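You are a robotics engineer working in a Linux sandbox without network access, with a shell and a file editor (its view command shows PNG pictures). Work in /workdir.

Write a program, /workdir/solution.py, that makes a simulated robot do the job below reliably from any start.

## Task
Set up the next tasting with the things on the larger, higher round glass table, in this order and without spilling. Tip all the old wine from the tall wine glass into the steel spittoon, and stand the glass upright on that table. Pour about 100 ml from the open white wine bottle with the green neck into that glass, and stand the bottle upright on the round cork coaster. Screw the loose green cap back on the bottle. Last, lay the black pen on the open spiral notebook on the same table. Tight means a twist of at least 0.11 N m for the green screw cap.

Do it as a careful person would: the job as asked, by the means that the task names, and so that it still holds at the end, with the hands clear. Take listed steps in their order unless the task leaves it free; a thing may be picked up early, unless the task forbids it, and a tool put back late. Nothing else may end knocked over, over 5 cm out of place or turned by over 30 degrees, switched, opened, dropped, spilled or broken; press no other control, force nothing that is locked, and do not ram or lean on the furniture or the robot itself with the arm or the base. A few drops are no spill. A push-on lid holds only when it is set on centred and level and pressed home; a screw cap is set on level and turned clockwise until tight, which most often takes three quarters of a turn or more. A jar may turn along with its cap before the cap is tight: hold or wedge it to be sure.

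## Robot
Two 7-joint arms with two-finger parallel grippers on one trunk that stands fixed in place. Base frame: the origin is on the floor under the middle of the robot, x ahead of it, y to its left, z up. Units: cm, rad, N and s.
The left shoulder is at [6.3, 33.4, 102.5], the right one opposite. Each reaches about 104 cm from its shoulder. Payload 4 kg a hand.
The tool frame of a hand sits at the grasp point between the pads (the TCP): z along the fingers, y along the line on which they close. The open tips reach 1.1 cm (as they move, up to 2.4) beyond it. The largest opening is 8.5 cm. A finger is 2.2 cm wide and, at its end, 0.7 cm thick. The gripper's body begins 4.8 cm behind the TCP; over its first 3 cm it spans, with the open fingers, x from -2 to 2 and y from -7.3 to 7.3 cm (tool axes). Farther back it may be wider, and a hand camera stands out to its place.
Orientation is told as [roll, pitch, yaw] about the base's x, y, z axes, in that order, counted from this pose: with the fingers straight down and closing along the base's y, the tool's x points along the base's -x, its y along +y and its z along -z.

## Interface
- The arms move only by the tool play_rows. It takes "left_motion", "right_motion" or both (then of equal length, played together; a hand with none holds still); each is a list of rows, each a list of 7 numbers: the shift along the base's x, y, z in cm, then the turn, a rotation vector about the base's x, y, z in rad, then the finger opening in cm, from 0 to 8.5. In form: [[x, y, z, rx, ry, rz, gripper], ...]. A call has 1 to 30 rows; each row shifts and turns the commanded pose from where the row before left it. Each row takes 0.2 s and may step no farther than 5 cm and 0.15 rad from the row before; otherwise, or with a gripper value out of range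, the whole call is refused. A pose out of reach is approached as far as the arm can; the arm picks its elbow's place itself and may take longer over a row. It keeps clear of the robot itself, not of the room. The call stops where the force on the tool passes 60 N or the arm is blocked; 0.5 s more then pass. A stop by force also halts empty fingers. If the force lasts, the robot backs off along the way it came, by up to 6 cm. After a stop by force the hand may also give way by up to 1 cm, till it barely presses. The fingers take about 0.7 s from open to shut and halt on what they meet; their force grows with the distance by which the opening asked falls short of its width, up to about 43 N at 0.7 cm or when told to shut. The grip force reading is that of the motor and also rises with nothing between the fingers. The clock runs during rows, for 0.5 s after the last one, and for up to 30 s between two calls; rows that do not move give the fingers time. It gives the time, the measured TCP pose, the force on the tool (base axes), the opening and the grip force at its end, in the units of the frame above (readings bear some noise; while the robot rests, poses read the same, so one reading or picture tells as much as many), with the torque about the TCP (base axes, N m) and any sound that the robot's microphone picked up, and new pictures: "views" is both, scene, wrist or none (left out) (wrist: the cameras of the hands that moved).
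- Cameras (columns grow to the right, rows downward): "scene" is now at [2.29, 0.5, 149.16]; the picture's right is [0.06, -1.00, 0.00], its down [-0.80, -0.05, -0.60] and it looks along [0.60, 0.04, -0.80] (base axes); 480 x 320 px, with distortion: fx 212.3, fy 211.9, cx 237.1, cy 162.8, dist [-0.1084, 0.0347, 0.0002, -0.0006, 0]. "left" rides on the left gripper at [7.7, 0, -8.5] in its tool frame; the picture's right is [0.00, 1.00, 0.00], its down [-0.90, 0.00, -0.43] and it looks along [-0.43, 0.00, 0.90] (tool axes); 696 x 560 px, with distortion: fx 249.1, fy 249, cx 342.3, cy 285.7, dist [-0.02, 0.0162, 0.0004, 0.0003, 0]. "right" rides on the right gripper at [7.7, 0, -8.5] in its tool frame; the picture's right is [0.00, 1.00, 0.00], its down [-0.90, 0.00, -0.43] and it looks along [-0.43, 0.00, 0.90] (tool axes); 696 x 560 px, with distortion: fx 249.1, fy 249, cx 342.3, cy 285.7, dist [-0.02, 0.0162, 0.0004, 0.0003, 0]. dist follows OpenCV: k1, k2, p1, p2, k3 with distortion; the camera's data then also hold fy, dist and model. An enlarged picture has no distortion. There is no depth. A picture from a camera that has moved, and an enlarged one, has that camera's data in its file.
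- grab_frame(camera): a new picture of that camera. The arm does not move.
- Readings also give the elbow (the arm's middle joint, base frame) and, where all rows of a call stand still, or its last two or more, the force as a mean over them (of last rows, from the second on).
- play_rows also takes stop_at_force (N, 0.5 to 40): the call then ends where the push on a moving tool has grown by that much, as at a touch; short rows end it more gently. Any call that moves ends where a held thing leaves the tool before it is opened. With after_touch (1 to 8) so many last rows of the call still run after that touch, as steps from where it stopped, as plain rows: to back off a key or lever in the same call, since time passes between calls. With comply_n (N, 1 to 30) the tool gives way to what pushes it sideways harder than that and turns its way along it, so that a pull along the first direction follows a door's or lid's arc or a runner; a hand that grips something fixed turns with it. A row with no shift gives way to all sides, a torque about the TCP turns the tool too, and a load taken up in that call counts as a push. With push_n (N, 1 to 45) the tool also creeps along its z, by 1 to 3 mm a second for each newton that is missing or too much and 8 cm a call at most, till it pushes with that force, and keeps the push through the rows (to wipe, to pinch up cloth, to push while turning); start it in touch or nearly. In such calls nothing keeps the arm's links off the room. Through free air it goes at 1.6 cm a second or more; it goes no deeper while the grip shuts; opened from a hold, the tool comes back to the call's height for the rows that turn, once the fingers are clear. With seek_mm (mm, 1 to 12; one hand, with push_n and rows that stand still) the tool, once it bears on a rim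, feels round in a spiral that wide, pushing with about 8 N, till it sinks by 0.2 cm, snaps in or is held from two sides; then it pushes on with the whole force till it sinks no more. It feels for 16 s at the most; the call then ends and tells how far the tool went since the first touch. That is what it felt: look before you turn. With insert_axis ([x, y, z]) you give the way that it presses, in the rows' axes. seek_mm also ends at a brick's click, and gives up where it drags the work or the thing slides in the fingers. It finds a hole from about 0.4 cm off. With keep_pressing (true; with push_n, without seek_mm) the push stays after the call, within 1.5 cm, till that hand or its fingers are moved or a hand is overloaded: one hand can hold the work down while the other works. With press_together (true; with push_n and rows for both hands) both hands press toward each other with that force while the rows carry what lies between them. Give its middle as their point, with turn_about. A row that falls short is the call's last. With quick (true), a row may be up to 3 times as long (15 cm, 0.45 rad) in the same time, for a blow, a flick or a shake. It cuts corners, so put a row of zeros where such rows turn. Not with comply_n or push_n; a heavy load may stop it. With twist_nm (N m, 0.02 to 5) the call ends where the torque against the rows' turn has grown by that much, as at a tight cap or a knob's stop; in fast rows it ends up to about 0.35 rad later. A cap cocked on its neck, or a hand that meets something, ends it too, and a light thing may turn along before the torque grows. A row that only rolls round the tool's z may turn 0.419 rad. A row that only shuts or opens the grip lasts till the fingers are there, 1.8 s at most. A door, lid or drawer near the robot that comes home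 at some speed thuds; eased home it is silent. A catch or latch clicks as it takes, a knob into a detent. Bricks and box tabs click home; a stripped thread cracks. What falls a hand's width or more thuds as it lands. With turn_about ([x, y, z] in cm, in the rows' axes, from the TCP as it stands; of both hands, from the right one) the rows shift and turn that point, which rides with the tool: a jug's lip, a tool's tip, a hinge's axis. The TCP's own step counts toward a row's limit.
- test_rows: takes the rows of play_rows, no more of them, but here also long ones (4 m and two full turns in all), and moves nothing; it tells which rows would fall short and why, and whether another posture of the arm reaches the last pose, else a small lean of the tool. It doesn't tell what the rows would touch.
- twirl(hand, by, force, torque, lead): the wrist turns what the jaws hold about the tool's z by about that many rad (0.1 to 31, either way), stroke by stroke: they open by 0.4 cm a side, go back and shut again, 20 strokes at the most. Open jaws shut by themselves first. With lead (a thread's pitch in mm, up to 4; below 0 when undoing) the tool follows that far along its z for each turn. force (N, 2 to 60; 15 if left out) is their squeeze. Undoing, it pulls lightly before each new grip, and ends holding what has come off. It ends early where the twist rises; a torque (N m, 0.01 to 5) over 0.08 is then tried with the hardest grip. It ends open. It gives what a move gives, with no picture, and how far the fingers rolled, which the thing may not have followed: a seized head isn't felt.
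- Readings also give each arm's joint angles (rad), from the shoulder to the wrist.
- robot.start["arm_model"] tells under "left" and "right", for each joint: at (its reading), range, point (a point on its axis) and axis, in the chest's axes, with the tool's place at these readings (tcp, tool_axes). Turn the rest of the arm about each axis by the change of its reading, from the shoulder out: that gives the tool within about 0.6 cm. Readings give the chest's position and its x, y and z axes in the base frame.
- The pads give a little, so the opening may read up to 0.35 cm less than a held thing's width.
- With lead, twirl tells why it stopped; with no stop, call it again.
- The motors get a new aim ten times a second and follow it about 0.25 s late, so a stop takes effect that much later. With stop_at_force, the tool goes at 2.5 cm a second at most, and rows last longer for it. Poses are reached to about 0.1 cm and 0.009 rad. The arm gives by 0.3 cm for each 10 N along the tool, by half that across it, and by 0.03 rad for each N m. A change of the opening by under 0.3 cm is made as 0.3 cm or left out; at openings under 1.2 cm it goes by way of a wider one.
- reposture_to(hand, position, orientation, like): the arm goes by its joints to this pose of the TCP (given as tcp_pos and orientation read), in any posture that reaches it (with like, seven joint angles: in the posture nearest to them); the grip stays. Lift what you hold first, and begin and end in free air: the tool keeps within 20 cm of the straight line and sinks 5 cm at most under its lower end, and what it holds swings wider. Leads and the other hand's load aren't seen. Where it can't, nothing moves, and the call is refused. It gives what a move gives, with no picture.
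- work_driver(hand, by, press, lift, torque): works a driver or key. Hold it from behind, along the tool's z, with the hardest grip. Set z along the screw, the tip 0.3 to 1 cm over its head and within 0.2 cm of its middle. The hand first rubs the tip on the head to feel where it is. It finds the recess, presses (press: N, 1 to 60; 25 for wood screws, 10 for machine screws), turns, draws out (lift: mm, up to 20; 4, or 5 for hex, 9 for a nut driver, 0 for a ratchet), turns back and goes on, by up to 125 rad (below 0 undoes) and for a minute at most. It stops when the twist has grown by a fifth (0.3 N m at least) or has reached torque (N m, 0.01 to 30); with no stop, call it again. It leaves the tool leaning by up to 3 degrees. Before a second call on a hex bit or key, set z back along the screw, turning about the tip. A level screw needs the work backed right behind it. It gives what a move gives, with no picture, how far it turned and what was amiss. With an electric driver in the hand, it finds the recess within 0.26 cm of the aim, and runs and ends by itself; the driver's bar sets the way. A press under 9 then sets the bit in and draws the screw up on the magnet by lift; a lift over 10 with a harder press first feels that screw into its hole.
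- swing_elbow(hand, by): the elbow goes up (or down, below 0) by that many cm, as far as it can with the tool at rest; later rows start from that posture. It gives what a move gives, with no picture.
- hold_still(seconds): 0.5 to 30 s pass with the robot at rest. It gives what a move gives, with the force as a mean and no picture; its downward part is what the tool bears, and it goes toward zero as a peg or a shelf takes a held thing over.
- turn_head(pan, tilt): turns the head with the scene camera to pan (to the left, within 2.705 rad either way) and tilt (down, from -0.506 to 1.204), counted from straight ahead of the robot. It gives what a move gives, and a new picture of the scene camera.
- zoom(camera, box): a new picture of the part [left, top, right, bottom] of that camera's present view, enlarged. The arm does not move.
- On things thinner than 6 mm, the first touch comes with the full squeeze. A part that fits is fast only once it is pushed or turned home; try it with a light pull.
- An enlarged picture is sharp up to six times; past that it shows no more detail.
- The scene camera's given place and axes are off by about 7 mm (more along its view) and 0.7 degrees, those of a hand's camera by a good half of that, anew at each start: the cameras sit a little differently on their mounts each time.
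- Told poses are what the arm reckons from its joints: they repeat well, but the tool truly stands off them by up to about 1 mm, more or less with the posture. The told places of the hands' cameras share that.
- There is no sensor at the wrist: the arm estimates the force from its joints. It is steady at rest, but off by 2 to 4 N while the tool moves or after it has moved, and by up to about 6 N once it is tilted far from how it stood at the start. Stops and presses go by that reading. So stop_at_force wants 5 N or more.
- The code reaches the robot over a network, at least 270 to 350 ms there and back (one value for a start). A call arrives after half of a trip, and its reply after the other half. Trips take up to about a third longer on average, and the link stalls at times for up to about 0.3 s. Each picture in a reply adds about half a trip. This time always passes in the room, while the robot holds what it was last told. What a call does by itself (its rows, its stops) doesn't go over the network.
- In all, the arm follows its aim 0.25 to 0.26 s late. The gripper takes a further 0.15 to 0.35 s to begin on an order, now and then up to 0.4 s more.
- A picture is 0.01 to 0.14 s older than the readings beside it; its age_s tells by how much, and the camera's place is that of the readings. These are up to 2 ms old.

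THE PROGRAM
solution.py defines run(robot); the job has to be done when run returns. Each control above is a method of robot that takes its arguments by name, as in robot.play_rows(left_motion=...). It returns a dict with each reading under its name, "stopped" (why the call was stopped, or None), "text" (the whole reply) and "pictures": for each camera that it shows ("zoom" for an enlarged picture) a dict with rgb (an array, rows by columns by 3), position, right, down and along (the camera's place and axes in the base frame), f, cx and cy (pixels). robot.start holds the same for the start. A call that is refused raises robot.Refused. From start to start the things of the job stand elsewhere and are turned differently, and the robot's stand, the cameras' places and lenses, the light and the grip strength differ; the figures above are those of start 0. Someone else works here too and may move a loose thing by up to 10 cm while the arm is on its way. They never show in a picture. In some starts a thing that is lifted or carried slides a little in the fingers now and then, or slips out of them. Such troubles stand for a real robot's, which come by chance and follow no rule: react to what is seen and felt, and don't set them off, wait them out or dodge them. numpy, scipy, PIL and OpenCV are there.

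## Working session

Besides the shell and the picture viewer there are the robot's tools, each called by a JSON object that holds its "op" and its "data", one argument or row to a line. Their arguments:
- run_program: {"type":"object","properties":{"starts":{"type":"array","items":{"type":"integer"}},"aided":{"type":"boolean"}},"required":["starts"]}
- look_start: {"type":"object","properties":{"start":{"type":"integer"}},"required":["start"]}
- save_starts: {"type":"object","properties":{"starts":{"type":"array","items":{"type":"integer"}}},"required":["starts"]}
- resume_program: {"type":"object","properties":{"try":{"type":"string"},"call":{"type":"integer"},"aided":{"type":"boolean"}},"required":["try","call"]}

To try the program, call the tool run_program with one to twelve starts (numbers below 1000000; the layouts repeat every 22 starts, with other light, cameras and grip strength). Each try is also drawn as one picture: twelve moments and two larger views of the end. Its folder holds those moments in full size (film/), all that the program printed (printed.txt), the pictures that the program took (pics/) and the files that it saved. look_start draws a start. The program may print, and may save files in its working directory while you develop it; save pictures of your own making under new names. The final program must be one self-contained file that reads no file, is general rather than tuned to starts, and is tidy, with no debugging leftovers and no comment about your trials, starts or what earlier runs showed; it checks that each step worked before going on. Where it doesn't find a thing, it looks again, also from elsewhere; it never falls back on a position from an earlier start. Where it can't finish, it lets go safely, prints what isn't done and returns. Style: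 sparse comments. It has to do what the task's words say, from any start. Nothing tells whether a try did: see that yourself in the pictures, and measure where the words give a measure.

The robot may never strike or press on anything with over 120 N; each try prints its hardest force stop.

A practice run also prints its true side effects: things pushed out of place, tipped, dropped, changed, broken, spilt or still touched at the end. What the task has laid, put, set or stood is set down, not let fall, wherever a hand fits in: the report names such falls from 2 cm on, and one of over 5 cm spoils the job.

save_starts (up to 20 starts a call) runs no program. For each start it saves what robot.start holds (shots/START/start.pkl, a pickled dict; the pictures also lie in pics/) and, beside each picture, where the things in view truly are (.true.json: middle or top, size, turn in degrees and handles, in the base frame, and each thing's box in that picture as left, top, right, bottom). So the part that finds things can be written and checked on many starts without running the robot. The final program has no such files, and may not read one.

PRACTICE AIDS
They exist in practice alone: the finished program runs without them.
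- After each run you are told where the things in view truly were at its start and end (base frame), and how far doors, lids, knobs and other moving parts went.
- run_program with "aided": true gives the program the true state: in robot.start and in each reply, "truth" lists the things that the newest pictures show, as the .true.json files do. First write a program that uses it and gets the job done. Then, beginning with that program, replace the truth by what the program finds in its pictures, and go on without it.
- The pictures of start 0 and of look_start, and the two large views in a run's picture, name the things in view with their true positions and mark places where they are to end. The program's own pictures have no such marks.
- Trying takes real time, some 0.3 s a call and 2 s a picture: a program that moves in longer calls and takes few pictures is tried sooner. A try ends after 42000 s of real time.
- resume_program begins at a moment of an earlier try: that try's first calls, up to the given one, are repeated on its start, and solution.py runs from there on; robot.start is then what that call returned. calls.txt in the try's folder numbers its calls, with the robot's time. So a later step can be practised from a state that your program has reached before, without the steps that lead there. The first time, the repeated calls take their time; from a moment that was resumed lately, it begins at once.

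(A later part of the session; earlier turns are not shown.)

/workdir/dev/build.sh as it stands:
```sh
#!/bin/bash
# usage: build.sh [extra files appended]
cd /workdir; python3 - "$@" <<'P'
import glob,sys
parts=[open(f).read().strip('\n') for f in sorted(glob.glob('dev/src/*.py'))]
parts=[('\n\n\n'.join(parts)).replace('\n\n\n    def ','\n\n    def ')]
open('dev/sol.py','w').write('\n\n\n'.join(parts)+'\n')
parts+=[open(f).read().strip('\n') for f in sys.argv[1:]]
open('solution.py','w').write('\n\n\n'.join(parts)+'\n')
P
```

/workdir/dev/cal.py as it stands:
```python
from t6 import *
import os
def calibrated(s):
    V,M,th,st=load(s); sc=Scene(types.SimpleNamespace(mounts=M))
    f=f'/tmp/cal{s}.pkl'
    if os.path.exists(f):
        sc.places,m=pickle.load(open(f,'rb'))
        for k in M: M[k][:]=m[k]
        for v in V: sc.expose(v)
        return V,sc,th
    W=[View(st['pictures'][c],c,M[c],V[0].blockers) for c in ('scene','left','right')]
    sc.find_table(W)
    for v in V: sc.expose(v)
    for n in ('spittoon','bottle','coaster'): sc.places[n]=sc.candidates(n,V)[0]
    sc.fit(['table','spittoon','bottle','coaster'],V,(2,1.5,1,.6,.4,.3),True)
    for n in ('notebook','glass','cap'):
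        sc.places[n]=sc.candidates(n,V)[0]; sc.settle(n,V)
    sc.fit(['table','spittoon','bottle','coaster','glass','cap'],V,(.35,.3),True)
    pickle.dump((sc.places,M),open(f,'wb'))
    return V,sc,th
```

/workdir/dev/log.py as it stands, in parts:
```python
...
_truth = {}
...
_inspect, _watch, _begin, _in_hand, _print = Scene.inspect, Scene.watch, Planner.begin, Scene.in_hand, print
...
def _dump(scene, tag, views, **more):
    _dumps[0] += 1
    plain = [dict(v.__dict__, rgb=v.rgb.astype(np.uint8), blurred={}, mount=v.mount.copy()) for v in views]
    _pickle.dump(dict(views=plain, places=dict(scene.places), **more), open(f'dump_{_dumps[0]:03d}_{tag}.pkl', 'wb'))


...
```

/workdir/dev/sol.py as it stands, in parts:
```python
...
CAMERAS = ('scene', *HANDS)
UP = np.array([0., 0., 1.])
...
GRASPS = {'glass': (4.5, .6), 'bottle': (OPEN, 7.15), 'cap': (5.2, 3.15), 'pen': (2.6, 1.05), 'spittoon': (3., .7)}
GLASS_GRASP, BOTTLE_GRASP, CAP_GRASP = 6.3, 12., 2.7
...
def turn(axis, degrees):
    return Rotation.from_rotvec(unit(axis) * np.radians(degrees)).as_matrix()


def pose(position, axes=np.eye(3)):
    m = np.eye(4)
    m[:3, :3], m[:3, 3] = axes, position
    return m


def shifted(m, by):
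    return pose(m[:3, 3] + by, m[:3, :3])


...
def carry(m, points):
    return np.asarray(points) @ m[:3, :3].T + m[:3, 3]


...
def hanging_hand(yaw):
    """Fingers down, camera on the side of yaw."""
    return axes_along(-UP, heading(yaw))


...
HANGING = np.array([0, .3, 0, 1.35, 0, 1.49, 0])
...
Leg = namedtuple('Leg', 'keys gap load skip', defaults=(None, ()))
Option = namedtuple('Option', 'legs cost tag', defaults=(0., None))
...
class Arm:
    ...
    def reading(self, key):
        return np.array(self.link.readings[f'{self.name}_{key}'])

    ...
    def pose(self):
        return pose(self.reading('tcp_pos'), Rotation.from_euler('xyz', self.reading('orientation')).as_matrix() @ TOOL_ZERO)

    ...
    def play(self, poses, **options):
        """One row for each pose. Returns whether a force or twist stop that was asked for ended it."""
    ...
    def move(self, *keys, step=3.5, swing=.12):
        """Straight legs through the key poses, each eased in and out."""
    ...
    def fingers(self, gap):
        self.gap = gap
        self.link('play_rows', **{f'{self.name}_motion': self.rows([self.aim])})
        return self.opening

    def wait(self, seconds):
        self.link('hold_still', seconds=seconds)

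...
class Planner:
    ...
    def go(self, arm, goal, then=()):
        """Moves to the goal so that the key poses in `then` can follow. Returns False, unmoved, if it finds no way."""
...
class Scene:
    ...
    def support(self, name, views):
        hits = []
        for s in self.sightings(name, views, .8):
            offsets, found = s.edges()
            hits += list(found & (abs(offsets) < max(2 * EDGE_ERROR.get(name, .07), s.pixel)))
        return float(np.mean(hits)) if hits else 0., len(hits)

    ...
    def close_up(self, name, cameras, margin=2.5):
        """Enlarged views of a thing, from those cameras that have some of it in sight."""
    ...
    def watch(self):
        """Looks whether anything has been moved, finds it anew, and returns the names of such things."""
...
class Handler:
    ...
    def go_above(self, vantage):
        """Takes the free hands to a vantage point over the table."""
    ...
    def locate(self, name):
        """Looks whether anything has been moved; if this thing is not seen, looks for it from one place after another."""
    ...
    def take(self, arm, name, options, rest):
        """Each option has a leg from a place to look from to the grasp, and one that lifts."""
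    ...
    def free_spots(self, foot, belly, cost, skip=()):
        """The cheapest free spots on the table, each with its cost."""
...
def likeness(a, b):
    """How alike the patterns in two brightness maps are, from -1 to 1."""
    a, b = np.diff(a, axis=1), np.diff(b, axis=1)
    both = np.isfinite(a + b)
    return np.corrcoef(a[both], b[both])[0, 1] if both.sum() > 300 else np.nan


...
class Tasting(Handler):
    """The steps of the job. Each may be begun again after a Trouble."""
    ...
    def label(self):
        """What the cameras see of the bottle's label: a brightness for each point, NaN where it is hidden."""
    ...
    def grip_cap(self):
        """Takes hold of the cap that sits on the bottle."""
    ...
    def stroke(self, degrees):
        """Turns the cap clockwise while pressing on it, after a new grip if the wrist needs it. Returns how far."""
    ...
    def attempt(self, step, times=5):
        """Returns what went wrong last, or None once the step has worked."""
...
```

View /workdir/dev/v/a.png

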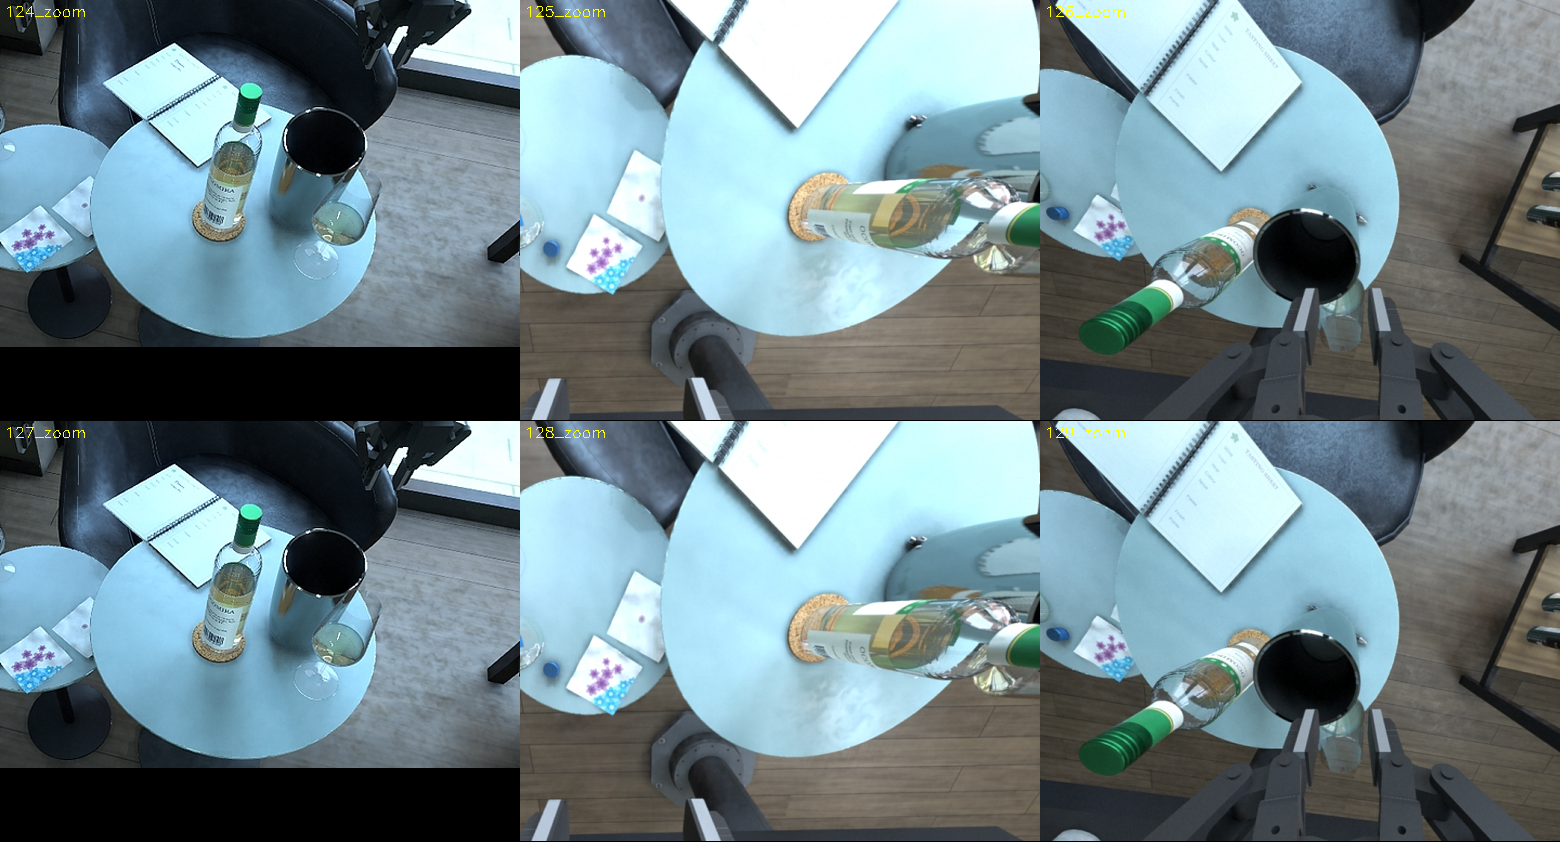

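```bash
cd /workdir && cat > dev/drop.py <<'E'
def run(robot):
    job = Tasting(robot)
    job.attempt(job.survey)
    arm, scene = job.left, job.scene
    for k, height in enumerate((3, 7, 7, 14, 14, 30)):
        if job.attempt(job.take_cap, 2):
            break
        spot = job.free_spots(6, 9, lambda s: np.linalg.norm(s - scene.spot('table') - (-12, 8, 0), axis=1))[0][1]
        goal = pose(spot + (CAP_GRASP + height) * UP, arm.aim[:3, :3])
        if not job.planner.go(arm, goal):
            _print('no way')
            break
        arm.gap = 5.2
        arm.play([shifted(arm.aim, (0, 1.5 * i, 0)) for i in (1, 2, 3, 4)])
        arm.held = None
        arm.wait(2)
        scene.places['cap'] = pose(spot)
        scene.lost.add('cap')
        job.go_above(0)
        scene.watch()
        views = scene.close_up('cap', CAMERAS)
        _dump(scene, f'drop{k}', views)
        for v in views:
            cv2.imwrite(f'drop{k}_{v.camera}.png', v.rgb.astype(np.uint8)[..., ::-1])
        _print('height', height, 'lost', scene.lost, 'off', (scene.spot('cap') - spot).round(1), 'support', np.round(scene.support('cap', views), 2), _truth.get('cap'))
E
dev/build.sh dev/log.py dev/drop.py
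```

```text
(no output)
```

{"op": "run_program", "data": {
  "starts": [22,26,27,30],
  "aided": true
}}

```text
start 22: the program ran to its end; ended at 44 s after 24 calls; force stops 0; side effects: white wine/cap is still touched; picture: runs/020_start22/film.png
truly, at the start (base frame, cm): wine glass middle [57.0, -22.0, 77.4], turned -90.0 degrees; steel spittoon middle [65.0, -14.0, 76.4], turned -90.0 degrees; high glass table top [65.0, -5.0, 66.0], turned -90.0 degrees; white wine bottle middle [52.7, 7.4, 81.7], turned 166.0 degrees; coaster middle [54.8, -5.5, 66.3], turned -167.0 degrees; open spiral notebook middle [82.9, 3.2, 66.6], turned -63.0 degrees
truly, at the end (base frame, cm): wine glass middle [57.0, -22.0, 77.4], turned -90.0 degrees; steel spittoon middle [65.0, -14.0, 76.4], turned -90.0 degrees; high glass table top [65.0, -5.0, 66.0], turned -90.0 degrees; white wine bottle middle [52.7, 7.4, 81.7], turned 166.0 degrees; coaster middle [54.8, -5.5, 66.3], turned -167.0 degrees; black ballpoint pen middle [74.8, -19.7, 66.6], turned 1.0 degrees; open spiral notebook middle [82.9, 3.2, 66.6], turned -63.0 degrees; green screw cap middle [64.0, 6.4, 69.9], turned -90.0 degrees; open spiral notebook cover middle [75.9, 17.3, 66.2], turned to 0.0 degrees (shut 180.0, open 0.0); stained paper napkin middle [62.3, 23.7, 57.3], its own corners [[54.7, 21.5, 58.0], [64.6, 16.1, 57.3], [69.9, 26.0, 57.6], [59.9, 31.3, 57.2]], 100% lying open; blue printed paper napkin middle [51.9, 32.2, 57.4], its own corners [[44.1, 30.7, 57.5], [53.8, 24.6, 57.2], [59.7, 33.7, 57.7], [50.1, 39.9, 57.8]], 100% lying open; high glass table middle [65.0, -5.0, 33.0], turned -90.0 degrees; blue screw cap middle [53.6, 42.3, 58.0], turned -90.0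 degrees; mineral water bottle middle [59.1, 47.2, 71.6], turned -92.0 degrees; water goblet middle [71.9, 48.0, 64.2], turned -90.0 degrees
truly, parts that move: open spiral notebook cover turns from 180 (shut) to 0 (open) degrees: 0 at the start, 0 to 0 on the way, 0 at the end
no way

start 26: the program ran to its end; ended at 244 s after 172 calls; force stops 0; side effects: white wine/cap was dropped, not set down; picture: runs/020_start26/film.png
truly, at the start (base frame, cm): wine glass middle [45.8, -4.8, 77.4], turned 157.0 degrees; steel spittoon middle [60.0, 1.0, 76.4], turned -90.0 degrees; high glass table top [60.0, 10.0, 66.0], turned -90.0 degrees; white wine bottle middle [50.0, 24.8, 81.7], turned -156.0 degrees; coaster middle [45.0, 10.3, 66.3], turned -127.0 degrees; black ballpoint pen middle [59.0, -9.6, 66.6], turned -44.0 degrees; open spiral notebook middle [79.4, 17.0, 66.6], turned 95.0 degrees
truly, at the end (base frame, cm): wine glass middle [45.8, -4.8, 77.4], turned 157.0 degrees; steel spittoon middle [60.0, 1.0, 76.4], turned -90.0 degrees; high glass table top [60.0, 10.0, 66.0], turned -90.0 degrees; white wine bottle middle [50.0, 24.8, 81.7], turned -156.0 degrees; coaster middle [45.0, 10.3, 66.3], turned -127.0 degrees; black ballpoint pen middle [59.0, -9.6, 66.6], turned -44.0 degrees; open spiral notebook middle [79.4, 17.0, 66.6], turned 95.0 degrees
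truly, parts that move: open spiral notebook cover turns from 180 (shut) to 0 (open) degrees: 0 at the start, 0 to 0 on the way, 0 at the end
height 3 lost set() off [-1.2  2.9  0. ] support [ 1. 56.] {'name': 'blue screw cap', 'centre': [48.6, 57.3, 58.0], 'size': [3.0, 3.0, 1.8], 'yaw': -90.0, 'tilt': 0, 'foot_top_z': [57.1, 58.9]}
height 7 lost set() off [0.1 1.8 0. ] support [ 0.98 56.  ] {'name': 'blue screw cap', 'centre': [48.6, 57.3, 58.0], 'size': [3.0, 3.0, 1.8], 'yaw': -90.0, 'tilt': 0, 'foot_top_z': [57.1, 58.9]}
height 7 lost set() off [0.1 2.  0. ] support [ 1. 56.] {'name': 'blue screw cap', 'centre': [48.6, 57.3, 58.0], 'size': [3.0, 3.0, 1.8], 'yaw': -90.0, 'tilt': 0, 'foot_top_z': [57.1, 58.9]}
height 14 lost set() off [0.1 2.9 0. ] support [ 0.98 56.  ] {'name': 'blue screw cap', 'centre': [48.6, 57.3, 58.0], 'size': [3.0, 3.0, 1.8], 'yaw': -90.0, 'tilt': 0, 'foot_top_z': [57.1, 58.9]}
height 14 lost set() off [0.1 3.  0. ] support [ 0.98 56.  ] {'name': 'blue screw cap', 'centre': [48.6, 57.3, 58.0], 'size': [3.0, 3.0, 1.8], 'yaw': -90.0, 'tilt': 0, 'foot_top_z': [57.1, 58.9]}
height 30 lost set() off [0.1 2.3 0. ] support [ 1. 56.] {'name': 'green screw cap', 'centre': [61.9, 19.7, 66.9], 'size': [3.2, 3.1, 1.8], 'yaw': -72.0, 'tilt': 0, 'foot_top_z': [66.0, 67.8]}

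start 27: the program ran to its end; ended at 215 s after 167 calls; force stops 0; side effects: white wine/cap was dropped, not set down; picture: runs/020_start27/film.png
truly, at the start (base frame, cm): wine glass middle [47.0, -17.0, 77.4], turned -90.0 degrees; steel spittoon middle [55.0, -9.0, 76.4], turned -90.0 degrees; high glass table top [55.0, 0.0, 66.0], turned -90.0 degrees; white wine bottle middle [42.0, 15.0, 81.7], turned -90.0 degrees; coaster middle [36.0, 0.0, 66.3], turned -90.0 degrees; black ballpoint pen middle [64.3, -17.0, 66.6], turned 0.0 degrees; open spiral notebook middle [73.6, 10.2, 66.6], turned 117.0 degrees
truly, at the end (base frame, cm): wine glass middle [47.0, -17.0, 77.4], turned -90.0 degrees; steel spittoon middle [55.0, -9.0, 76.4], turned -90.0 degrees; high glass table top [55.0, 0.0, 66.0], turned -90.0 degrees; white wine bottle middle [42.0, 15.0, 81.7], turned -90.0 degrees; coaster middle [36.0, 0.0, 66.3], turned -90.0 degrees; black ballpoint pen middle [64.3, -17.0, 66.6], turned 0.0 degrees; open spiral notebook middle [73.6, 10.2, 66.6], turned 117.0 degrees
truly, parts that move: open spiral notebook cover turns from 180 (shut) to 0 (open) degrees: -0 at the start, -0 to -0 on the way, -0 at the end
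height 3 lost set() off [-0.1  2.2  0. ] support [ 0.95 56.  ] {'name': 'blue screw cap', 'centre': [43.6, 47.3, 58.0], 'size': [3.0, 3.0, 1.8], 'yaw': -90.0, 'tilt': 0, 'foot_top_z': [57.1, 58.9]}
height 7 lost set() off [0.4 1.2 0. ] support [ 0.96 56.  ] {'name': 'blue screw cap', 'centre': [43.6, 47.3, 58.0], 'size': [3.0, 3.0, 1.8], 'yaw': -90.0, 'tilt': 0, 'foot_top_z': [57.1, 58.9]}
height 7 lost set() off [0.  2.5 0. ] support [ 0.91 56.  ] {'name': 'blue screw cap', 'centre': [43.6, 47.3, 58.0], 'size': [3.0, 3.0, 1.8], 'yaw': -90.0, 'tilt': 0, 'foot_top_z': [57.1, 58.9]}
height 14 lost set() off [0.1 2.6 0. ] support [ 0.93 56.  ] {'name': 'blue screw cap', 'centre': [43.6, 47.3, 58.0], 'size': [3.0, 3.0, 1.8], 'yaw': -90.0, 'tilt': 0, 'foot_top_z': [57.1, 58.9]}
height 14 lost set() off [0.  2.2 0. ] support [ 0.95 56.  ] {'name': 'blue screw cap', 'centre': [43.6, 47.3, 58.0], 'size': [3.0, 3.0, 1.8], 'yaw': -90.0, 'tilt': 0, 'foot_top_z': [57.1, 58.9]}
height 30 lost set() off [0.1 5.  0. ] support [ 0.87 62.  ] {'name': 'green screw cap', 'centre': [55.4, 13.6, 66.9], 'size': [3.2, 3.1, 1.8], 'yaw': -97.0, 'tilt': 0, 'foot_top_z': [66.0, 67.8]}

start 30: the program ran to its end; ended at 211 s after 166 calls; force stops 0; side effects: white wine/cap was dropped, not set down; picture: runs/020_start30/film.png
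truly, at the start (base frame, cm): wine glass middle [36.6, -12.6, 77.4], turned -60.0 degrees; steel spittoon middle [50.0, -9.0, 76.4], turned -90.0 degrees; high glass table top [50.0, 0.0, 66.0], turned -90.0 degrees; white wine bottle middle [40.1, 14.0, 81.7], turned 108.0 degrees; coaster middle [39.3, 1.7, 66.3], turned 159.0 degrees; black ballpoint pen middle [57.5, -19.5, 66.6], turned -119.0 degrees; open spiral notebook middle [68.3, 7.9, 66.6], turned -153.0 degrees
truly, at the end (base frame, cm): wine glass middle [36.6, -12.6, 77.4], turned -60.0 degrees; steel spittoon middle [50.0, -9.0, 76.4], turned -90.0 degrees; high glass table top [50.0, 0.0, 66.0], turned -90.0 degrees; white wine bottle middle [40.1, 14.0, 81.7], turned 108.0 degrees; coaster middle [39.3, 1.7, 66.3], turned 159.0 degrees; black ballpoint pen middle [57.5, -19.5, 66.6], turned -119.0 degrees; open spiral notebook middle [68.3, 7.9, 66.6], turned -153.0 degrees
truly, parts that move: open spiral notebook cover turns from 180 (shut) to 0 (open) degrees: -3 at the start, -3 to -3 on the way, -3 at the end
height 3 lost set() off [0.2 2.1 0. ] support [ 0.93 56.  ] {'name': 'blue screw cap', 'centre': [38.6, 47.3, 58.0], 'size': [3.0, 3.0, 1.8], 'yaw': -90.0, 'tilt': 0, 'foot_top_z': [57.1, 58.9]}
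height 7 lost set() off [0.3 2.1 0. ] support [ 0.93 56.  ] {'name': 'blue screw cap', 'centre': [38.6, 47.3, 58.0], 'size': [3.0, 3.0, 1.8], 'yaw': -90.0, 'tilt': 0, 'foot_top_z': [57.1, 58.9]}
height 7 lost set() off [0.8 1.9 0. ] support [ 0.93 56.  ] {'name': 'blue screw cap', 'centre': [38.6, 47.3, 58.0], 'size': [3.0, 3.0, 1.8], 'yaw': -90.0, 'tilt': 0, 'foot_top_z': [57.1, 58.9]}
height 14 lost set() off [0.1 2.  0. ] support [ 0.95 56.  ] {'name': 'blue screw cap', 'centre': [38.6, 47.3, 58.0], 'size': [3.0, 3.0, 1.8], 'yaw': -90.0, 'tilt': 0, 'foot_top_z': [57.1, 58.9]}
height 14 lost set() off [0.3 2.8 0. ] support [ 0.93 56.  ] {'name': 'blue screw cap', 'centre': [38.6, 47.3, 58.0], 'size': [3.0, 3.0, 1.8], 'yaw': -90.0, 'tilt': 0, 'foot_top_z': [57.1, 58.9]}
height 30 lost set() off [1.4 3.7 0. ] support [ 1. 56.] {'name': 'green screw cap', 'centre': [53.3, 10.7, 66.9], 'size': [3.2, 3.1, 1.8], 'yaw': -84.0, 'tilt': 0, 'foot_top_z': [66.0, 67.8]}
```

```bash
cd /workdir; for r in runs/019_*; do echo $r; grep -h "cap depth\|# stroke\|push_n" $r/log.txt | sed 's/.*left rows \([0-9]*\) p \(\[[^]]*\]\) o \(\[[^]]*\]\) f \(\[[^]]*\]\) m \(\[[^]]*\]\).*/  rows \1 p \2 o \3 f \4 m \5/'; done
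```

```text
runs/019_start22
# cap depth 1.0134076288757115 [-0.1  1.   7.1]
  rows 27 p [54.85,-5.55,99.22] o [-0.0,-0.01,-0.09] f [-1.6,-0.5,13.3] m [-0.05,-0.19,0.02]
  rows 12 p [54.9,-5.48,98.93] o [0.0,0.02,2.01] f [0.2,-1.2,14.3] m [0.08,0.18,0.12]
# stroke 340 z 98.93 like 0.98 m 0.12
  rows 12 p [54.87,-5.45,98.82] o [-0.02,0.0,0.62] f [-0.5,1.9,12.0] m [-0.22,0.42,0.16]
# stroke 420 z 98.82 like 0.23 m 0.16
runs/019_start23
# cap depth 1.0138909196582944 [ 0.9 -1.1  5.8]
  rows 27 p [55.46,1.52,99.28] o [-0.01,-0.02,-0.08] f [4.2,-1.6,13.2] m [-0.03,0.17,-0.05]
  rows 12 p [55.48,1.71,98.72] o [-0.0,0.03,2.01] f [0.1,-0.7,12.4] m [0.28,-0.1,0.14]
# stroke 340 z 98.72 like 0.86 m 0.14
  rows 12 p [55.41,1.49,98.33] o [-0.03,-0.01,0.62] f [-0.7,-2.6,14.4] m [0.22,0.1,0.19]
# stroke 420 z 98.33 like -0.01 m 0.19
runs/019_start24
# cap depth 0.18292013330619739 [-1.3  0.2  1.7]
# cap depth 1.0294125874917484 [-1.6  0.2  8.7]
  rows 27 p [53.37,2.3,99.12] o [-0.01,-0.01,-0.09] f [-4.0,2.0,15.1] m [-0.37,-0.07,0.03]
  rows 12 p [53.57,2.36,98.98] o [0.01,0.02,2.01] f [-1.4,2.7,16.3] m [-0.46,0.05,0.08]
# stroke 340 z 98.98 like 0.80 m 0.08
  rows 12 p [53.61,2.47,98.79] o [-0.02,-0.0,0.62] f [-2.9,2.1,14.4] m [-0.06,-0.23,0.31]
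# stroke 420 z 98.79 like 0.29 m 0.31
runs/019_start25
# cap depth 1.1801844780906094 [-0.9  0.3  8.2]
  rows 27 p [46.1,4.64,99.27] o [-0.0,-0.02,-0.09] f [2.8,0.9,14.4] m [-0.01,0.19,-0.09]
  rows 12 p [46.05,4.7,99.04] o [0.01,0.02,2.01] f [0.5,1.4,13.3] m [0.0,0.01,-0.12]
# stroke 340 z 99.04 like 0.97 m -0.12
  rows 12 p [45.97,4.66,98.82] o [-0.03,0.0,0.61] f [0.1,-2.6,15.5] m [0.37,0.25,0.14]
# stroke 420 z 98.82 like -0.07 m 0.14
runs/019_start29
# cap depth 1.118138536051049 [0.4 2.5 7.6]
  rows 27 p [41.24,4.79,99.3] o [-0.01,-0.01,-0.08] f [4.8,2.6,14.0] m [-0.46,0.41,0.05]
  rows 12 p [41.1,4.7,99.16] o [0.01,-0.01,-1.48] f [1.1,-1.4,13.4] m [-0.3,0.15,0.28]
# stroke 340 z 99.16 like 0.79 m 0.28
  rows 12 p [41.15,4.78,98.99] o [-0.01,0.01,0.62] f [1.4,0.2,13.8] m [-0.34,0.17,0.28]
# stroke 420 z 98.99 like 0.32 m 0.28
runs/019_start34
# cap depth 1.0321009502402205 [-2.1  0.8  8.2]
  rows 27 p [42.01,0.37,99.39] o [-0.0,-0.01,-0.35] f [-1.9,1.1,13.2] m [-0.09,-0.04,0.05]
  rows 12 p [42.21,0.37,99.01] o [0.0,0.02,1.75] f [-1.8,1.2,12.6] m [-0.34,0.02,-0.08]
# stroke 340 z 99.01 like 0.96 m -0.08
  rows 12 p [42.18,0.37,98.85] o [-0.02,-0.0,0.36] f [-2.4,-0.2,15.5] m [0.26,0.09,0.23]
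# stroke 420 z 98.85 like -0.10 m 0.23
runs/019_start36
# cap depth 1.1311262073081423 [-1.1  1.7  5.8]
  rows 27 p [50.91,-4.39,99.3] o [-0.0,-0.01,-0.08] f [-1.9,0.0,13.1] m [-0.08,-0.09,-0.02]
  rows 12 p [51.1,-4.3,98.92] o [0.0,0.02,2.01] f [-2.4,-2.0,12.3] m [-0.01,-0.1,0.1]
# stroke 340 z 98.92 like 0.80 m 0.1
  rows 12 p [51.14,-4.37,98.87] o [-0.02,-0.0,0.62] f [1.5,-0.5,14.5] m [-0.01,0.38,0.14]
# stroke 420 z 98.87 like 0.37 m 0.14
runs/019_start41
# cap depth 1.0547999231898615 [-0.1 -1.5  5.8]
  rows 27 p [53.13,-6.8,99.25] o [-0.01,-0.02,-0.09] f [-1.0,0.2,15.5] m [0.22,0.04,-0.03]
  rows 12 p [53.23,-6.82,98.58] o [0.0,0.02,2.01] f [-1.3,2.0,14.6] m [-0.07,0.07,0.12]
# stroke 340 z 98.58 like 0.98 m 0.12
  rows 12 p [53.14,-6.9,98.52] o [-0.02,0.0,0.62] f [-1.7,1.3,16.3] m [0.13,0.44,0.38]
# stroke 420 z 98.52 like -0.04 m 0.38
```

```bash
cd /workdir && cat > dev/cock.py <<'E'
_label = Tasting.label


def _take_cap(self):
    angle = {65: 5, 60: 9, 55: 13, 50: 18}[int(round(self.scene.spot('table')[0] / 5) * 5)]
    self.go_above(0)
    self.locate('cap')
    (gap, width), options = GRASPS['cap'], []
    for yaw in range(0, 360, 10):
        grasp = pose(self.scene.spot('cap') + .9 * UP, hanging_hand(yaw) @ turn((0, 1, 0), angle)) @ pose((0, 0, -2.05))
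        options.append(Option([Leg([shifted(grasp, 6 * UP), shifted(grasp, 2 * UP), grasp], gap, None, ('cap',)),
                               Leg([grasp, shifted(grasp, 3 * UP)], width, None, ('cap',))]))
    self.take(self.left, 'cap', options, HANGING)
    grip = self.left.grip
    level = turn((0, 1, 0), angle) @ grip[:3, :3]
    self.left.grip = pose(carry(grip, .9 * UP) - level @ (.9 * UP), level)
    _print('cocked', angle, self.left.grip[:3, 2].round(2))


def _screw(self):
    arm = self.left
    self.grip_cap()
    before = self.label()
    for degrees in (80, 80, 100, 80, 80):
        self.turned += self.stroke(degrees)
        after = self.label()
        _print(f'turned {self.turned:.0f} z {arm.pose[2, 3]:.2f} like {likeness(before, after):.2f} m {arm.reading("torque")[2]}', _truth.get('cap'))
        before = after
    arm.fingers(5.2)
    arm.move(shifted(arm.aim, 6 * UP), step=2.5)
    self.scene.close_up('bottle', ['left', 'scene'])


Tasting.take_cap, Tasting.screw_cap = _take_cap, _screw
Tasting.steps = lambda self: [(s, '') for s in (self.survey, self.stand_bottle, self.set_cap_on, self.screw_cap)]
E
dev/build.sh dev/log.py dev/cock.py
```

```text
(no output)
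```

{"op": "run_program", "data": {
  "starts": [22,26,27,30],
  "aided": true
}}

```text
start 22: the program ran to its end; ended at 165 s after 90 calls; force stops 0; side effects: none; picture: runs/021_start22/film.png
truly, at the start (base frame, cm): wine glass middle [57.0, -22.0, 77.4], turned -90.0 degrees; steel spittoon middle [65.0, -14.0, 76.4], turned -90.0 degrees; high glass table top [65.0, -5.0, 66.0], turned -90.0 degrees; white wine bottle middle [52.7, 7.4, 81.7], turned 166.0 degrees; coaster middle [54.8, -5.5, 66.3], turned -167.0 degrees; open spiral notebook middle [82.9, 3.2, 66.6], turned -63.0 degrees
truly, at the end (base frame, cm): wine glass middle [57.0, -22.0, 77.4], turned -90.0 degrees; steel spittoon middle [65.0, -14.0, 76.4], turned -90.0 degrees; high glass table top [65.0, -5.0, 66.0], turned -90.0 degrees; white wine bottle middle [54.8, -5.5, 82.3], turned 111.0 degrees; coaster middle [55.0, -5.5, 66.3], turned -169.0 degrees; black ballpoint pen middle [74.8, -19.7, 66.6], turned 1.0 degrees; open spiral notebook middle [82.9, 3.2, 66.6], turned -63.0 degrees; green screw cap middle [54.8, -5.5, 97.4], turned -70.0 degrees
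truly, parts that move: open spiral notebook cover turns from 180 (shut) to 0 (open) degrees: 0 at the start, 0 to 0 on the way, 0 at the end
cocked 5 [-0.  0. -1.]
turned 80 z 99.80 like 0.93 m -0.06 {'name': 'green screw cap', 'centre': [54.9, -5.4, 97.7], 'size': [3.2, 3.1, 1.8], 'yaw': -95.0, 'tilt': 0, 'foot_top_z': [96.8, 98.6]}
turned 160 z 99.67 like 0.98 m -0.15 {'name': 'green screw cap', 'centre': [54.9, -5.5, 97.7], 'size': [3.2, 3.1, 1.8], 'yaw': -175.0, 'tilt': 0, 'foot_top_z': [96.7, 98.6]}
turned 260 z 99.54 like 0.98 m -0.11 {'name': 'green screw cap', 'centre': [55.0, -5.5, 97.5], 'size': [3.2, 3.1, 1.8], 'yaw': 85.0, 'tilt': 0, 'foot_top_z': [96.6, 98.4]}
turned 340 z 98.85 like 0.96 m -0.12 {'name': 'green screw cap', 'centre': [55.0, -5.5, 97.5], 'size': [3.2, 3.1, 1.8], 'yaw': 5.0, 'tilt': 0, 'foot_top_z': [96.5, 98.4]}
turned 420 z 98.75 like 0.17 m 0.13 {'name': 'green screw cap', 'centre': [54.8, -5.5, 97.4], 'size': [3.2, 3.1, 1.8], 'yaw': -69.0, 'tilt': 0, 'foot_top_z': [96.5, 98.3]}
The tasting is set up, with about 0 ml in the glass.

start 26: the program ran to its end; ended at 165 s after 92 calls; force stops 0; side effects: none; picture: runs/021_start26/film.png
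truly, at the start (base frame, cm): wine glass middle [45.8, -4.8, 77.4], turned 157.0 degrees; steel spittoon middle [60.0, 1.0, 76.4], turned -90.0 degrees; high glass table top [60.0, 10.0, 66.0], turned -90.0 degrees; white wine bottle middle [50.0, 24.8, 81.7], turned -156.0 degrees; coaster middle [45.0, 10.3, 66.3], turned -127.0 degrees; black ballpoint pen middle [59.0, -9.6, 66.6], turned -44.0 degrees; open spiral notebook middle [79.4, 17.0, 66.6], turned 95.0 degrees
truly, at the end (base frame, cm): wine glass middle [45.8, -4.8, 77.4], turned 157.0 degrees; steel spittoon middle [60.0, 1.0, 76.4], turned -90.0 degrees; high glass table top [60.0, 10.0, 66.0], turned -90.0 degrees; white wine bottle middle [45.3, 10.3, 82.3], turned 152.0 degrees; coaster middle [45.1, 10.3, 66.3], turned -129.0 degrees; black ballpoint pen middle [59.0, -9.6, 66.6], turned -44.0 degrees; open spiral notebook middle [79.4, 17.0, 66.6], turned 95.0 degrees; green screw cap middle [45.3, 10.3, 97.4], turned -51.0 degrees
truly, parts that move: open spiral notebook cover turns from 180 (shut) to 0 (open) degrees: 0 at the start, 0 to 0 on the way, 0 at the end
cocked 9 [-0.01 -0.   -1.  ]
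turned 80 z 99.73 like 0.95 m -0.08 {'name': 'green screw cap', 'centre': [45.3, 10.4, 97.7], 'size': [3.2, 3.1, 1.8], 'yaw': -80.0, 'tilt': 0, 'foot_top_z': [96.8, 98.6]}
turned 160 z 99.61 like 0.98 m 0.01 {'name': 'green screw cap', 'centre': [45.3, 10.4, 97.6], 'size': [3.2, 3.1, 1.8], 'yaw': -160.0, 'tilt': 0, 'foot_top_z': [96.7, 98.5]}
turned 260 z 99.42 like 0.96 m 0.08 {'name': 'green screw cap', 'centre': [45.3, 10.4, 97.5], 'size': [3.2, 3.1, 1.8], 'yaw': 100.0, 'tilt': 0, 'foot_top_z': [96.6, 98.4]}
turned 340 z 99.22 like 0.96 m 0.01 {'name': 'green screw cap', 'centre': [45.3, 10.4, 97.4], 'size': [3.2, 3.1, 1.8], 'yaw': 21.0, 'tilt': 0, 'foot_top_z': [96.5, 98.3]}
turned 420 z 98.89 like 0.22 m 0.14 {'name': 'green screw cap', 'centre': [45.3, 10.3, 97.4], 'size': [3.2, 3.1, 1.8], 'yaw': -51.0, 'tilt': 0, 'foot_top_z': [96.5, 98.3]}
The tasting is set up, with about 0 ml in the glass.

start 27: the program ran to its end; ended at 163 s after 92 calls; force stops 0; side effects: none; picture: runs/021_start27/film.png
truly, at the start (base frame, cm): wine glass middle [47.0, -17.0, 77.4], turned -90.0 degrees; steel spittoon middle [55.0, -9.0, 76.4], turned -90.0 degrees; high glass table top [55.0, 0.0, 66.0], turned -90.0 degrees; white wine bottle middle [42.0, 15.0, 81.7], turned -90.0 degrees; coaster middle [36.0, 0.0, 66.3], turned -90.0 degrees; black ballpoint pen middle [64.3, -17.0, 66.6], turned 0.0 degrees; open spiral notebook middle [73.6, 10.2, 66.6], turned 117.0 degrees
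truly, at the end (base frame, cm): wine glass middle [47.0, -17.0, 77.4], turned -90.0 degrees; steel spittoon middle [55.0, -9.0, 76.4], turned -90.0 degrees; high glass table top [55.0, 0.0, 66.0], turned -90.0 degrees; white wine bottle middle [35.8, -0.2, 82.3], turned -160.0 degrees; coaster middle [36.0, 0.0, 66.3], turned -92.0 degrees; black ballpoint pen middle [64.3, -17.0, 66.6], turned 0.0 degrees; open spiral notebook middle [73.6, 10.2, 66.6], turned 117.0 degrees; green screw cap middle [35.8, -0.2, 97.4], turned -94.0 degrees
truly, parts that move: open spiral notebook cover turns from 180 (shut) to 0 (open) degrees: -0 at the start, -0 to -0 on the way, -0 at the end
cocked 13 [ 0.  0. -1.]
turned 80 z 99.85 like 0.88 m -0.08 {'name': 'green screw cap', 'centre': [36.1, -0.1, 97.7], 'size': [3.2, 3.1, 1.8], 'yaw': -121.0, 'tilt': 0, 'foot_top_z': [96.8, 98.6]}
turned 160 z 99.77 like 0.86 m 0.04 {'name': 'green screw cap', 'centre': [36.0, -0.2, 97.6], 'size': [3.2, 3.1, 1.8], 'yaw': 159.0, 'tilt': 0, 'foot_top_z': [96.7, 98.6]}
turned 260 z 99.67 like 0.88 m -0.01 {'name': 'green screw cap', 'centre': [35.9, -0.1, 97.5], 'size': [3.2, 3.1, 1.8], 'yaw': 58.0, 'tilt': 0, 'foot_top_z': [96.6, 98.4]}
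turned 332 z 99.51 like 0.88 m -0.11 {'name': 'green screw cap', 'centre': [35.9, 0.0, 97.4], 'size': [3.2, 3.1, 1.8], 'yaw': -14.0, 'tilt': 0, 'foot_top_z': [96.5, 98.4]}
turned 412 z 99.27 like 0.30 m 0.16 {'name': 'green screw cap', 'centre': [35.8, -0.2, 97.4], 'size': [3.2, 3.1, 1.8], 'yaw': -94.0, 'tilt': 0, 'foot_top_z': [96.5, 98.3]}
The tasting is set up, with about 0 ml in the glass.

start 30: the program ran to its end; ended at 252 s after 149 calls; force stops 0; side effects: none; picture: runs/021_start30/film.png
truly, at the start (base frame, cm): wine glass middle [36.6, -12.6, 77.4], turned -60.0 degrees; steel spittoon middle [50.0, -9.0, 76.4], turned -90.0 degrees; high glass table top [50.0, 0.0, 66.0], turned -90.0 degrees; white wine bottle middle [40.1, 14.0, 81.7], turned 108.0 degrees; coaster middle [39.3, 1.7, 66.3], turned 159.0 degrees; black ballpoint pen middle [57.5, -19.5, 66.6], turned -119.0 degrees; open spiral notebook middle [68.3, 7.9, 66.6], turned -153.0 degrees
truly, at the end (base frame, cm): wine glass middle [36.6, -12.6, 77.4], turned -60.0 degrees; steel spittoon middle [50.0, -9.0, 76.4], turned -90.0 degrees; high glass table top [50.0, 0.0, 66.0], turned -90.0 degrees; white wine bottle middle [39.9, 1.7, 82.3], turned -10.0 degrees; coaster middle [39.5, 1.6, 66.3], turned 157.0 degrees; black ballpoint pen middle [57.5, -19.5, 66.6], turned -119.0 degrees; open spiral notebook middle [68.3, 7.9, 66.6], turned -153.0 degrees; green screw cap middle [39.9, 1.7, 97.4], turned 8.0 degrees
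truly, parts that move: open spiral notebook cover turns from 180 (shut) to 0 (open) degrees: -3 at the start, -3 to -3 on the way, -3 at the end
cocked 18 [-0.01  0.   -1.  ]
trouble set_cap_on 163.1 the cap did not go onto the neck
trouble set_cap_on 206.4 the cap did not go onto the neck
turned 80 z 99.31 like 0.96 m -0.08 {'name': 'green screw cap', 'centre': [39.8, 1.7, 97.7], 'size': [3.2, 3.1, 1.8], 'yaw': -10.0, 'tilt': 0, 'foot_top_z': [96.8, 98.6]}
turned 160 z 99.21 like 0.84 m -0.06 {'name': 'green screw cap', 'centre': [40.0, 1.8, 97.6], 'size': [3.2, 3.1, 1.8], 'yaw': -91.0, 'tilt': 0, 'foot_top_z': [96.7, 98.5]}
turned 260 z 99.06 like 0.87 m -0.04 {'name': 'green screw cap', 'centre': [40.1, 1.6, 97.5], 'size': [3.2, 3.1, 1.8], 'yaw': 170.0, 'tilt': 1, 'foot_top_z': [96.6, 98.4]}
turned 340 z 99.17 like 0.94 m 0.0 {'name': 'green screw cap', 'centre': [40.0, 1.6, 97.4], 'size': [3.2, 3.1, 1.8], 'yaw': 89.0, 'tilt': 0, 'foot_top_z': [96.5, 98.3]}
turned 420 z 99.12 like 0.26 m -0.03 {'name': 'green screw cap', 'centre': [39.8, 1.7, 97.4], 'size': [3.2, 3.1, 1.8], 'yaw': 9.0, 'tilt': 0, 'foot_top_z': [96.5, 98.3]}
The tasting is set up, with about 0 ml in the glass.
```

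```bash
cd /workdir && cp -r dev/src dev/src_bak_021 && cat dev/ed.py dev/mockall.sh && sed -n 1,200p dev/fake.py
```

```text
def sub(f,a,b,n=1):
    p='/workdir/dev/src/'+f; s=open(p).read()
    assert s.count(a)>=1,(f,a)
    assert n!=1 or s.count(a)==1,(f,a,s.count(a))
    open(p,'w').write(s.replace(a,b))
def between(f,a,b,new):
    p='/workdir/dev/src/'+f; s=open(p).read()
    i=s.index(a); j=s.index(b,i+1) if b else len(s)
    open(p,'w').write(s[:i]+new+s[j:])
cd /workdir/dev; ./build.sh dev/log.py; export OMP_NUM_THREADS=1; python3 fake.py 22 23 24 25 26 27 28 29 30 31 32 > /tmp/m1.txt 2>&1 &  python3 fake.py 33 34 35 36 37 38 39 41 42 43 > /tmp/m2.txt 2>&1; wait; cat /tmp/m1.txt /tmp/m2.txt | cut -c1-200
# kinematic stand-in for the robot: tests planning only
from cal import *
import traceback
class Fake:
    class Refused(Exception): pass
    def __init__(s,start): s.start=start; s.r={k:v for k,v in start.items()}; s.job=None; s.calls=0; s.width=None
    def setq(s,h,q):
        m=s.job.arms[h].posture_pose(q); s.r=dict(s.r); s.r[h+'_tcp_pos']=m[:3,3]; s.r[h+'_orientation']=euler(m[:3,:3]); s.r[h+'_joint angles']=q
        s.r[h+" joints allow a turn about the tool's z of"]=[3.1-q[6],q[6]+3.1]
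    def keys(s,h,rows):
        m=s.job.arms[h].aim; K=[m]
        for r in rows: m=pose(m[:3,3]+r[:3],Rotation.from_rotvec(r[3:6]).as_matrix()@m[:3,:3]); K.append(m)
        return K
    def play_rows(s,left_motion=None,right_motion=None,stop_at_force=None,**k):
        h='left' if left_motion else 'right'; rows=left_motion or right_motion; a=s.job.arms[h]; s.calls+=1
        assert len(rows)<=30 and all(np.linalg.norm(r[:3])<=5 and np.linalg.norm(r[3:6])<=(.419 if abs(unit(np.array(r[3:6])+1e-12)@a.aim[:3,2])>.999 else .15)+1e-6 for r in rows),rows
        K=s.keys(h,rows); stopped=None
        if stop_at_force and stop_at_force!=6 and a.held:
            z={'glass':66,'bottle':66.6,'cap':97.0,'spittoon':66}[a.held]
            z-=.7*(a.held=='cap'); n=[i for i,m in enumerate(K) if (m@a.grip)[2,3]<z]
            if n: K=K[:n[0]+1]; stopped='as was asked'
        q,e=a.linkage.follow(a.joints,[trace(K+[K[-1]])]); s.setq(h,q[0,-1])
        if e.max()>.01: print('   !! lag',e.max().round(3))
        s.r[h+'_finger_gap']=rows[-1][6] or (a.width if a.held else s.width); s.r["time_s"]+=sum(max(.2,np.linalg.norm(r[:3])/2.5*bool(stop_at_force)) for r in rows)+.85; s.r['stopped']=stopped
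        return s.r
    def test_rows(s,**k): return {'text':'every row is in reach'}
    def hold_still(s,seconds): return s.r
    def reposture_to(s,hand,position,orientation,like): s.calls+=1; d=np.abs(s.job.arms[hand].joints-like).max(); s.setq(hand,np.array(like)); s.r['stopped']=None; s.r['time_s']+=.85+d/.33; return s.r
def mock(s,verbose=True,edit=None):
    V,sc,th=calibrated(s); st=load(s)[3]; f=Fake(st); job=f.job=Tasting(f); S=job.scene
    S.places=dict(sc.places); t=th['black ballpoint pen']; S.places['pen']=pose(at(t['centre'],66),turn(UP,t['yaw']+90))
    if sc.ink(V)<0: S.places['notebook']=rolled(S.places['notebook'],180)
    if edit: edit(S)
    S.watch=S.overview=lambda *a:[]; S.inspect=lambda *a,**k:[]; S.in_hand=S.confirm=S.find=lambda *a,**k:True; S.close_up=lambda *a:[]
    job.side_view=lambda:None
    def dose(arm,tilted): arm.move(*[tilted(t) for t in (80,92)]); job.poured=100; f.tp=f.r['time_s']
    job.dose=dose; cnt=[0]; L=np.random.rand(40,40)
    def label(): cnt[0]+=1; return L if cnt[0]<4 else np.random.rand(40,40)
    job.label=label
    take=job.take
    def take2(arm,name,*a,**k): f.width=GRASPS[name][1]; return take(arm,name,*a,**k)
    job.take=take2
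    begin=job.planner.begin; log=[]
    def begin2(arm,options,what,*a,**k):
        t0=time.process_time(); o=begin(arm,options,what,*a,**k); log.append(f'{what.split()[-1][:3]}{arm.name[0].upper()}:{o.cost:.0f}'+('' if a or 'place' in what or what in('the glass','the spittoon') else '*')); return o
    job.planner.begin=begin2
    job.go_above(0); t0=time.process_time(); f.tp=0
    sol.print=lambda *a:log.append('\n    '+' '.join(map(str,a))) if a[0]=='trouble' else None
    for step,_ in job.steps()[1:]:
        r=job.attempt(step,2)
        if r: log.append(f'\n    FAIL {step.__name__}: {r}'); break
    g=S.places.get('glass')
    print(s,f'{time.process_time()-t0:.0f}s calls {f.calls} t{f.tp:.0f}+{f.r["time_s"]-f.tp:.0f}',(g[:2,3]-S.spot('table')[:2]).round() if g is not None else '',' '.join(log),flush=True)
    return job
if __name__=='__main__':
    for s in [int(a) for a in sys.argv[1:]] or STARTS: mock(s)
```

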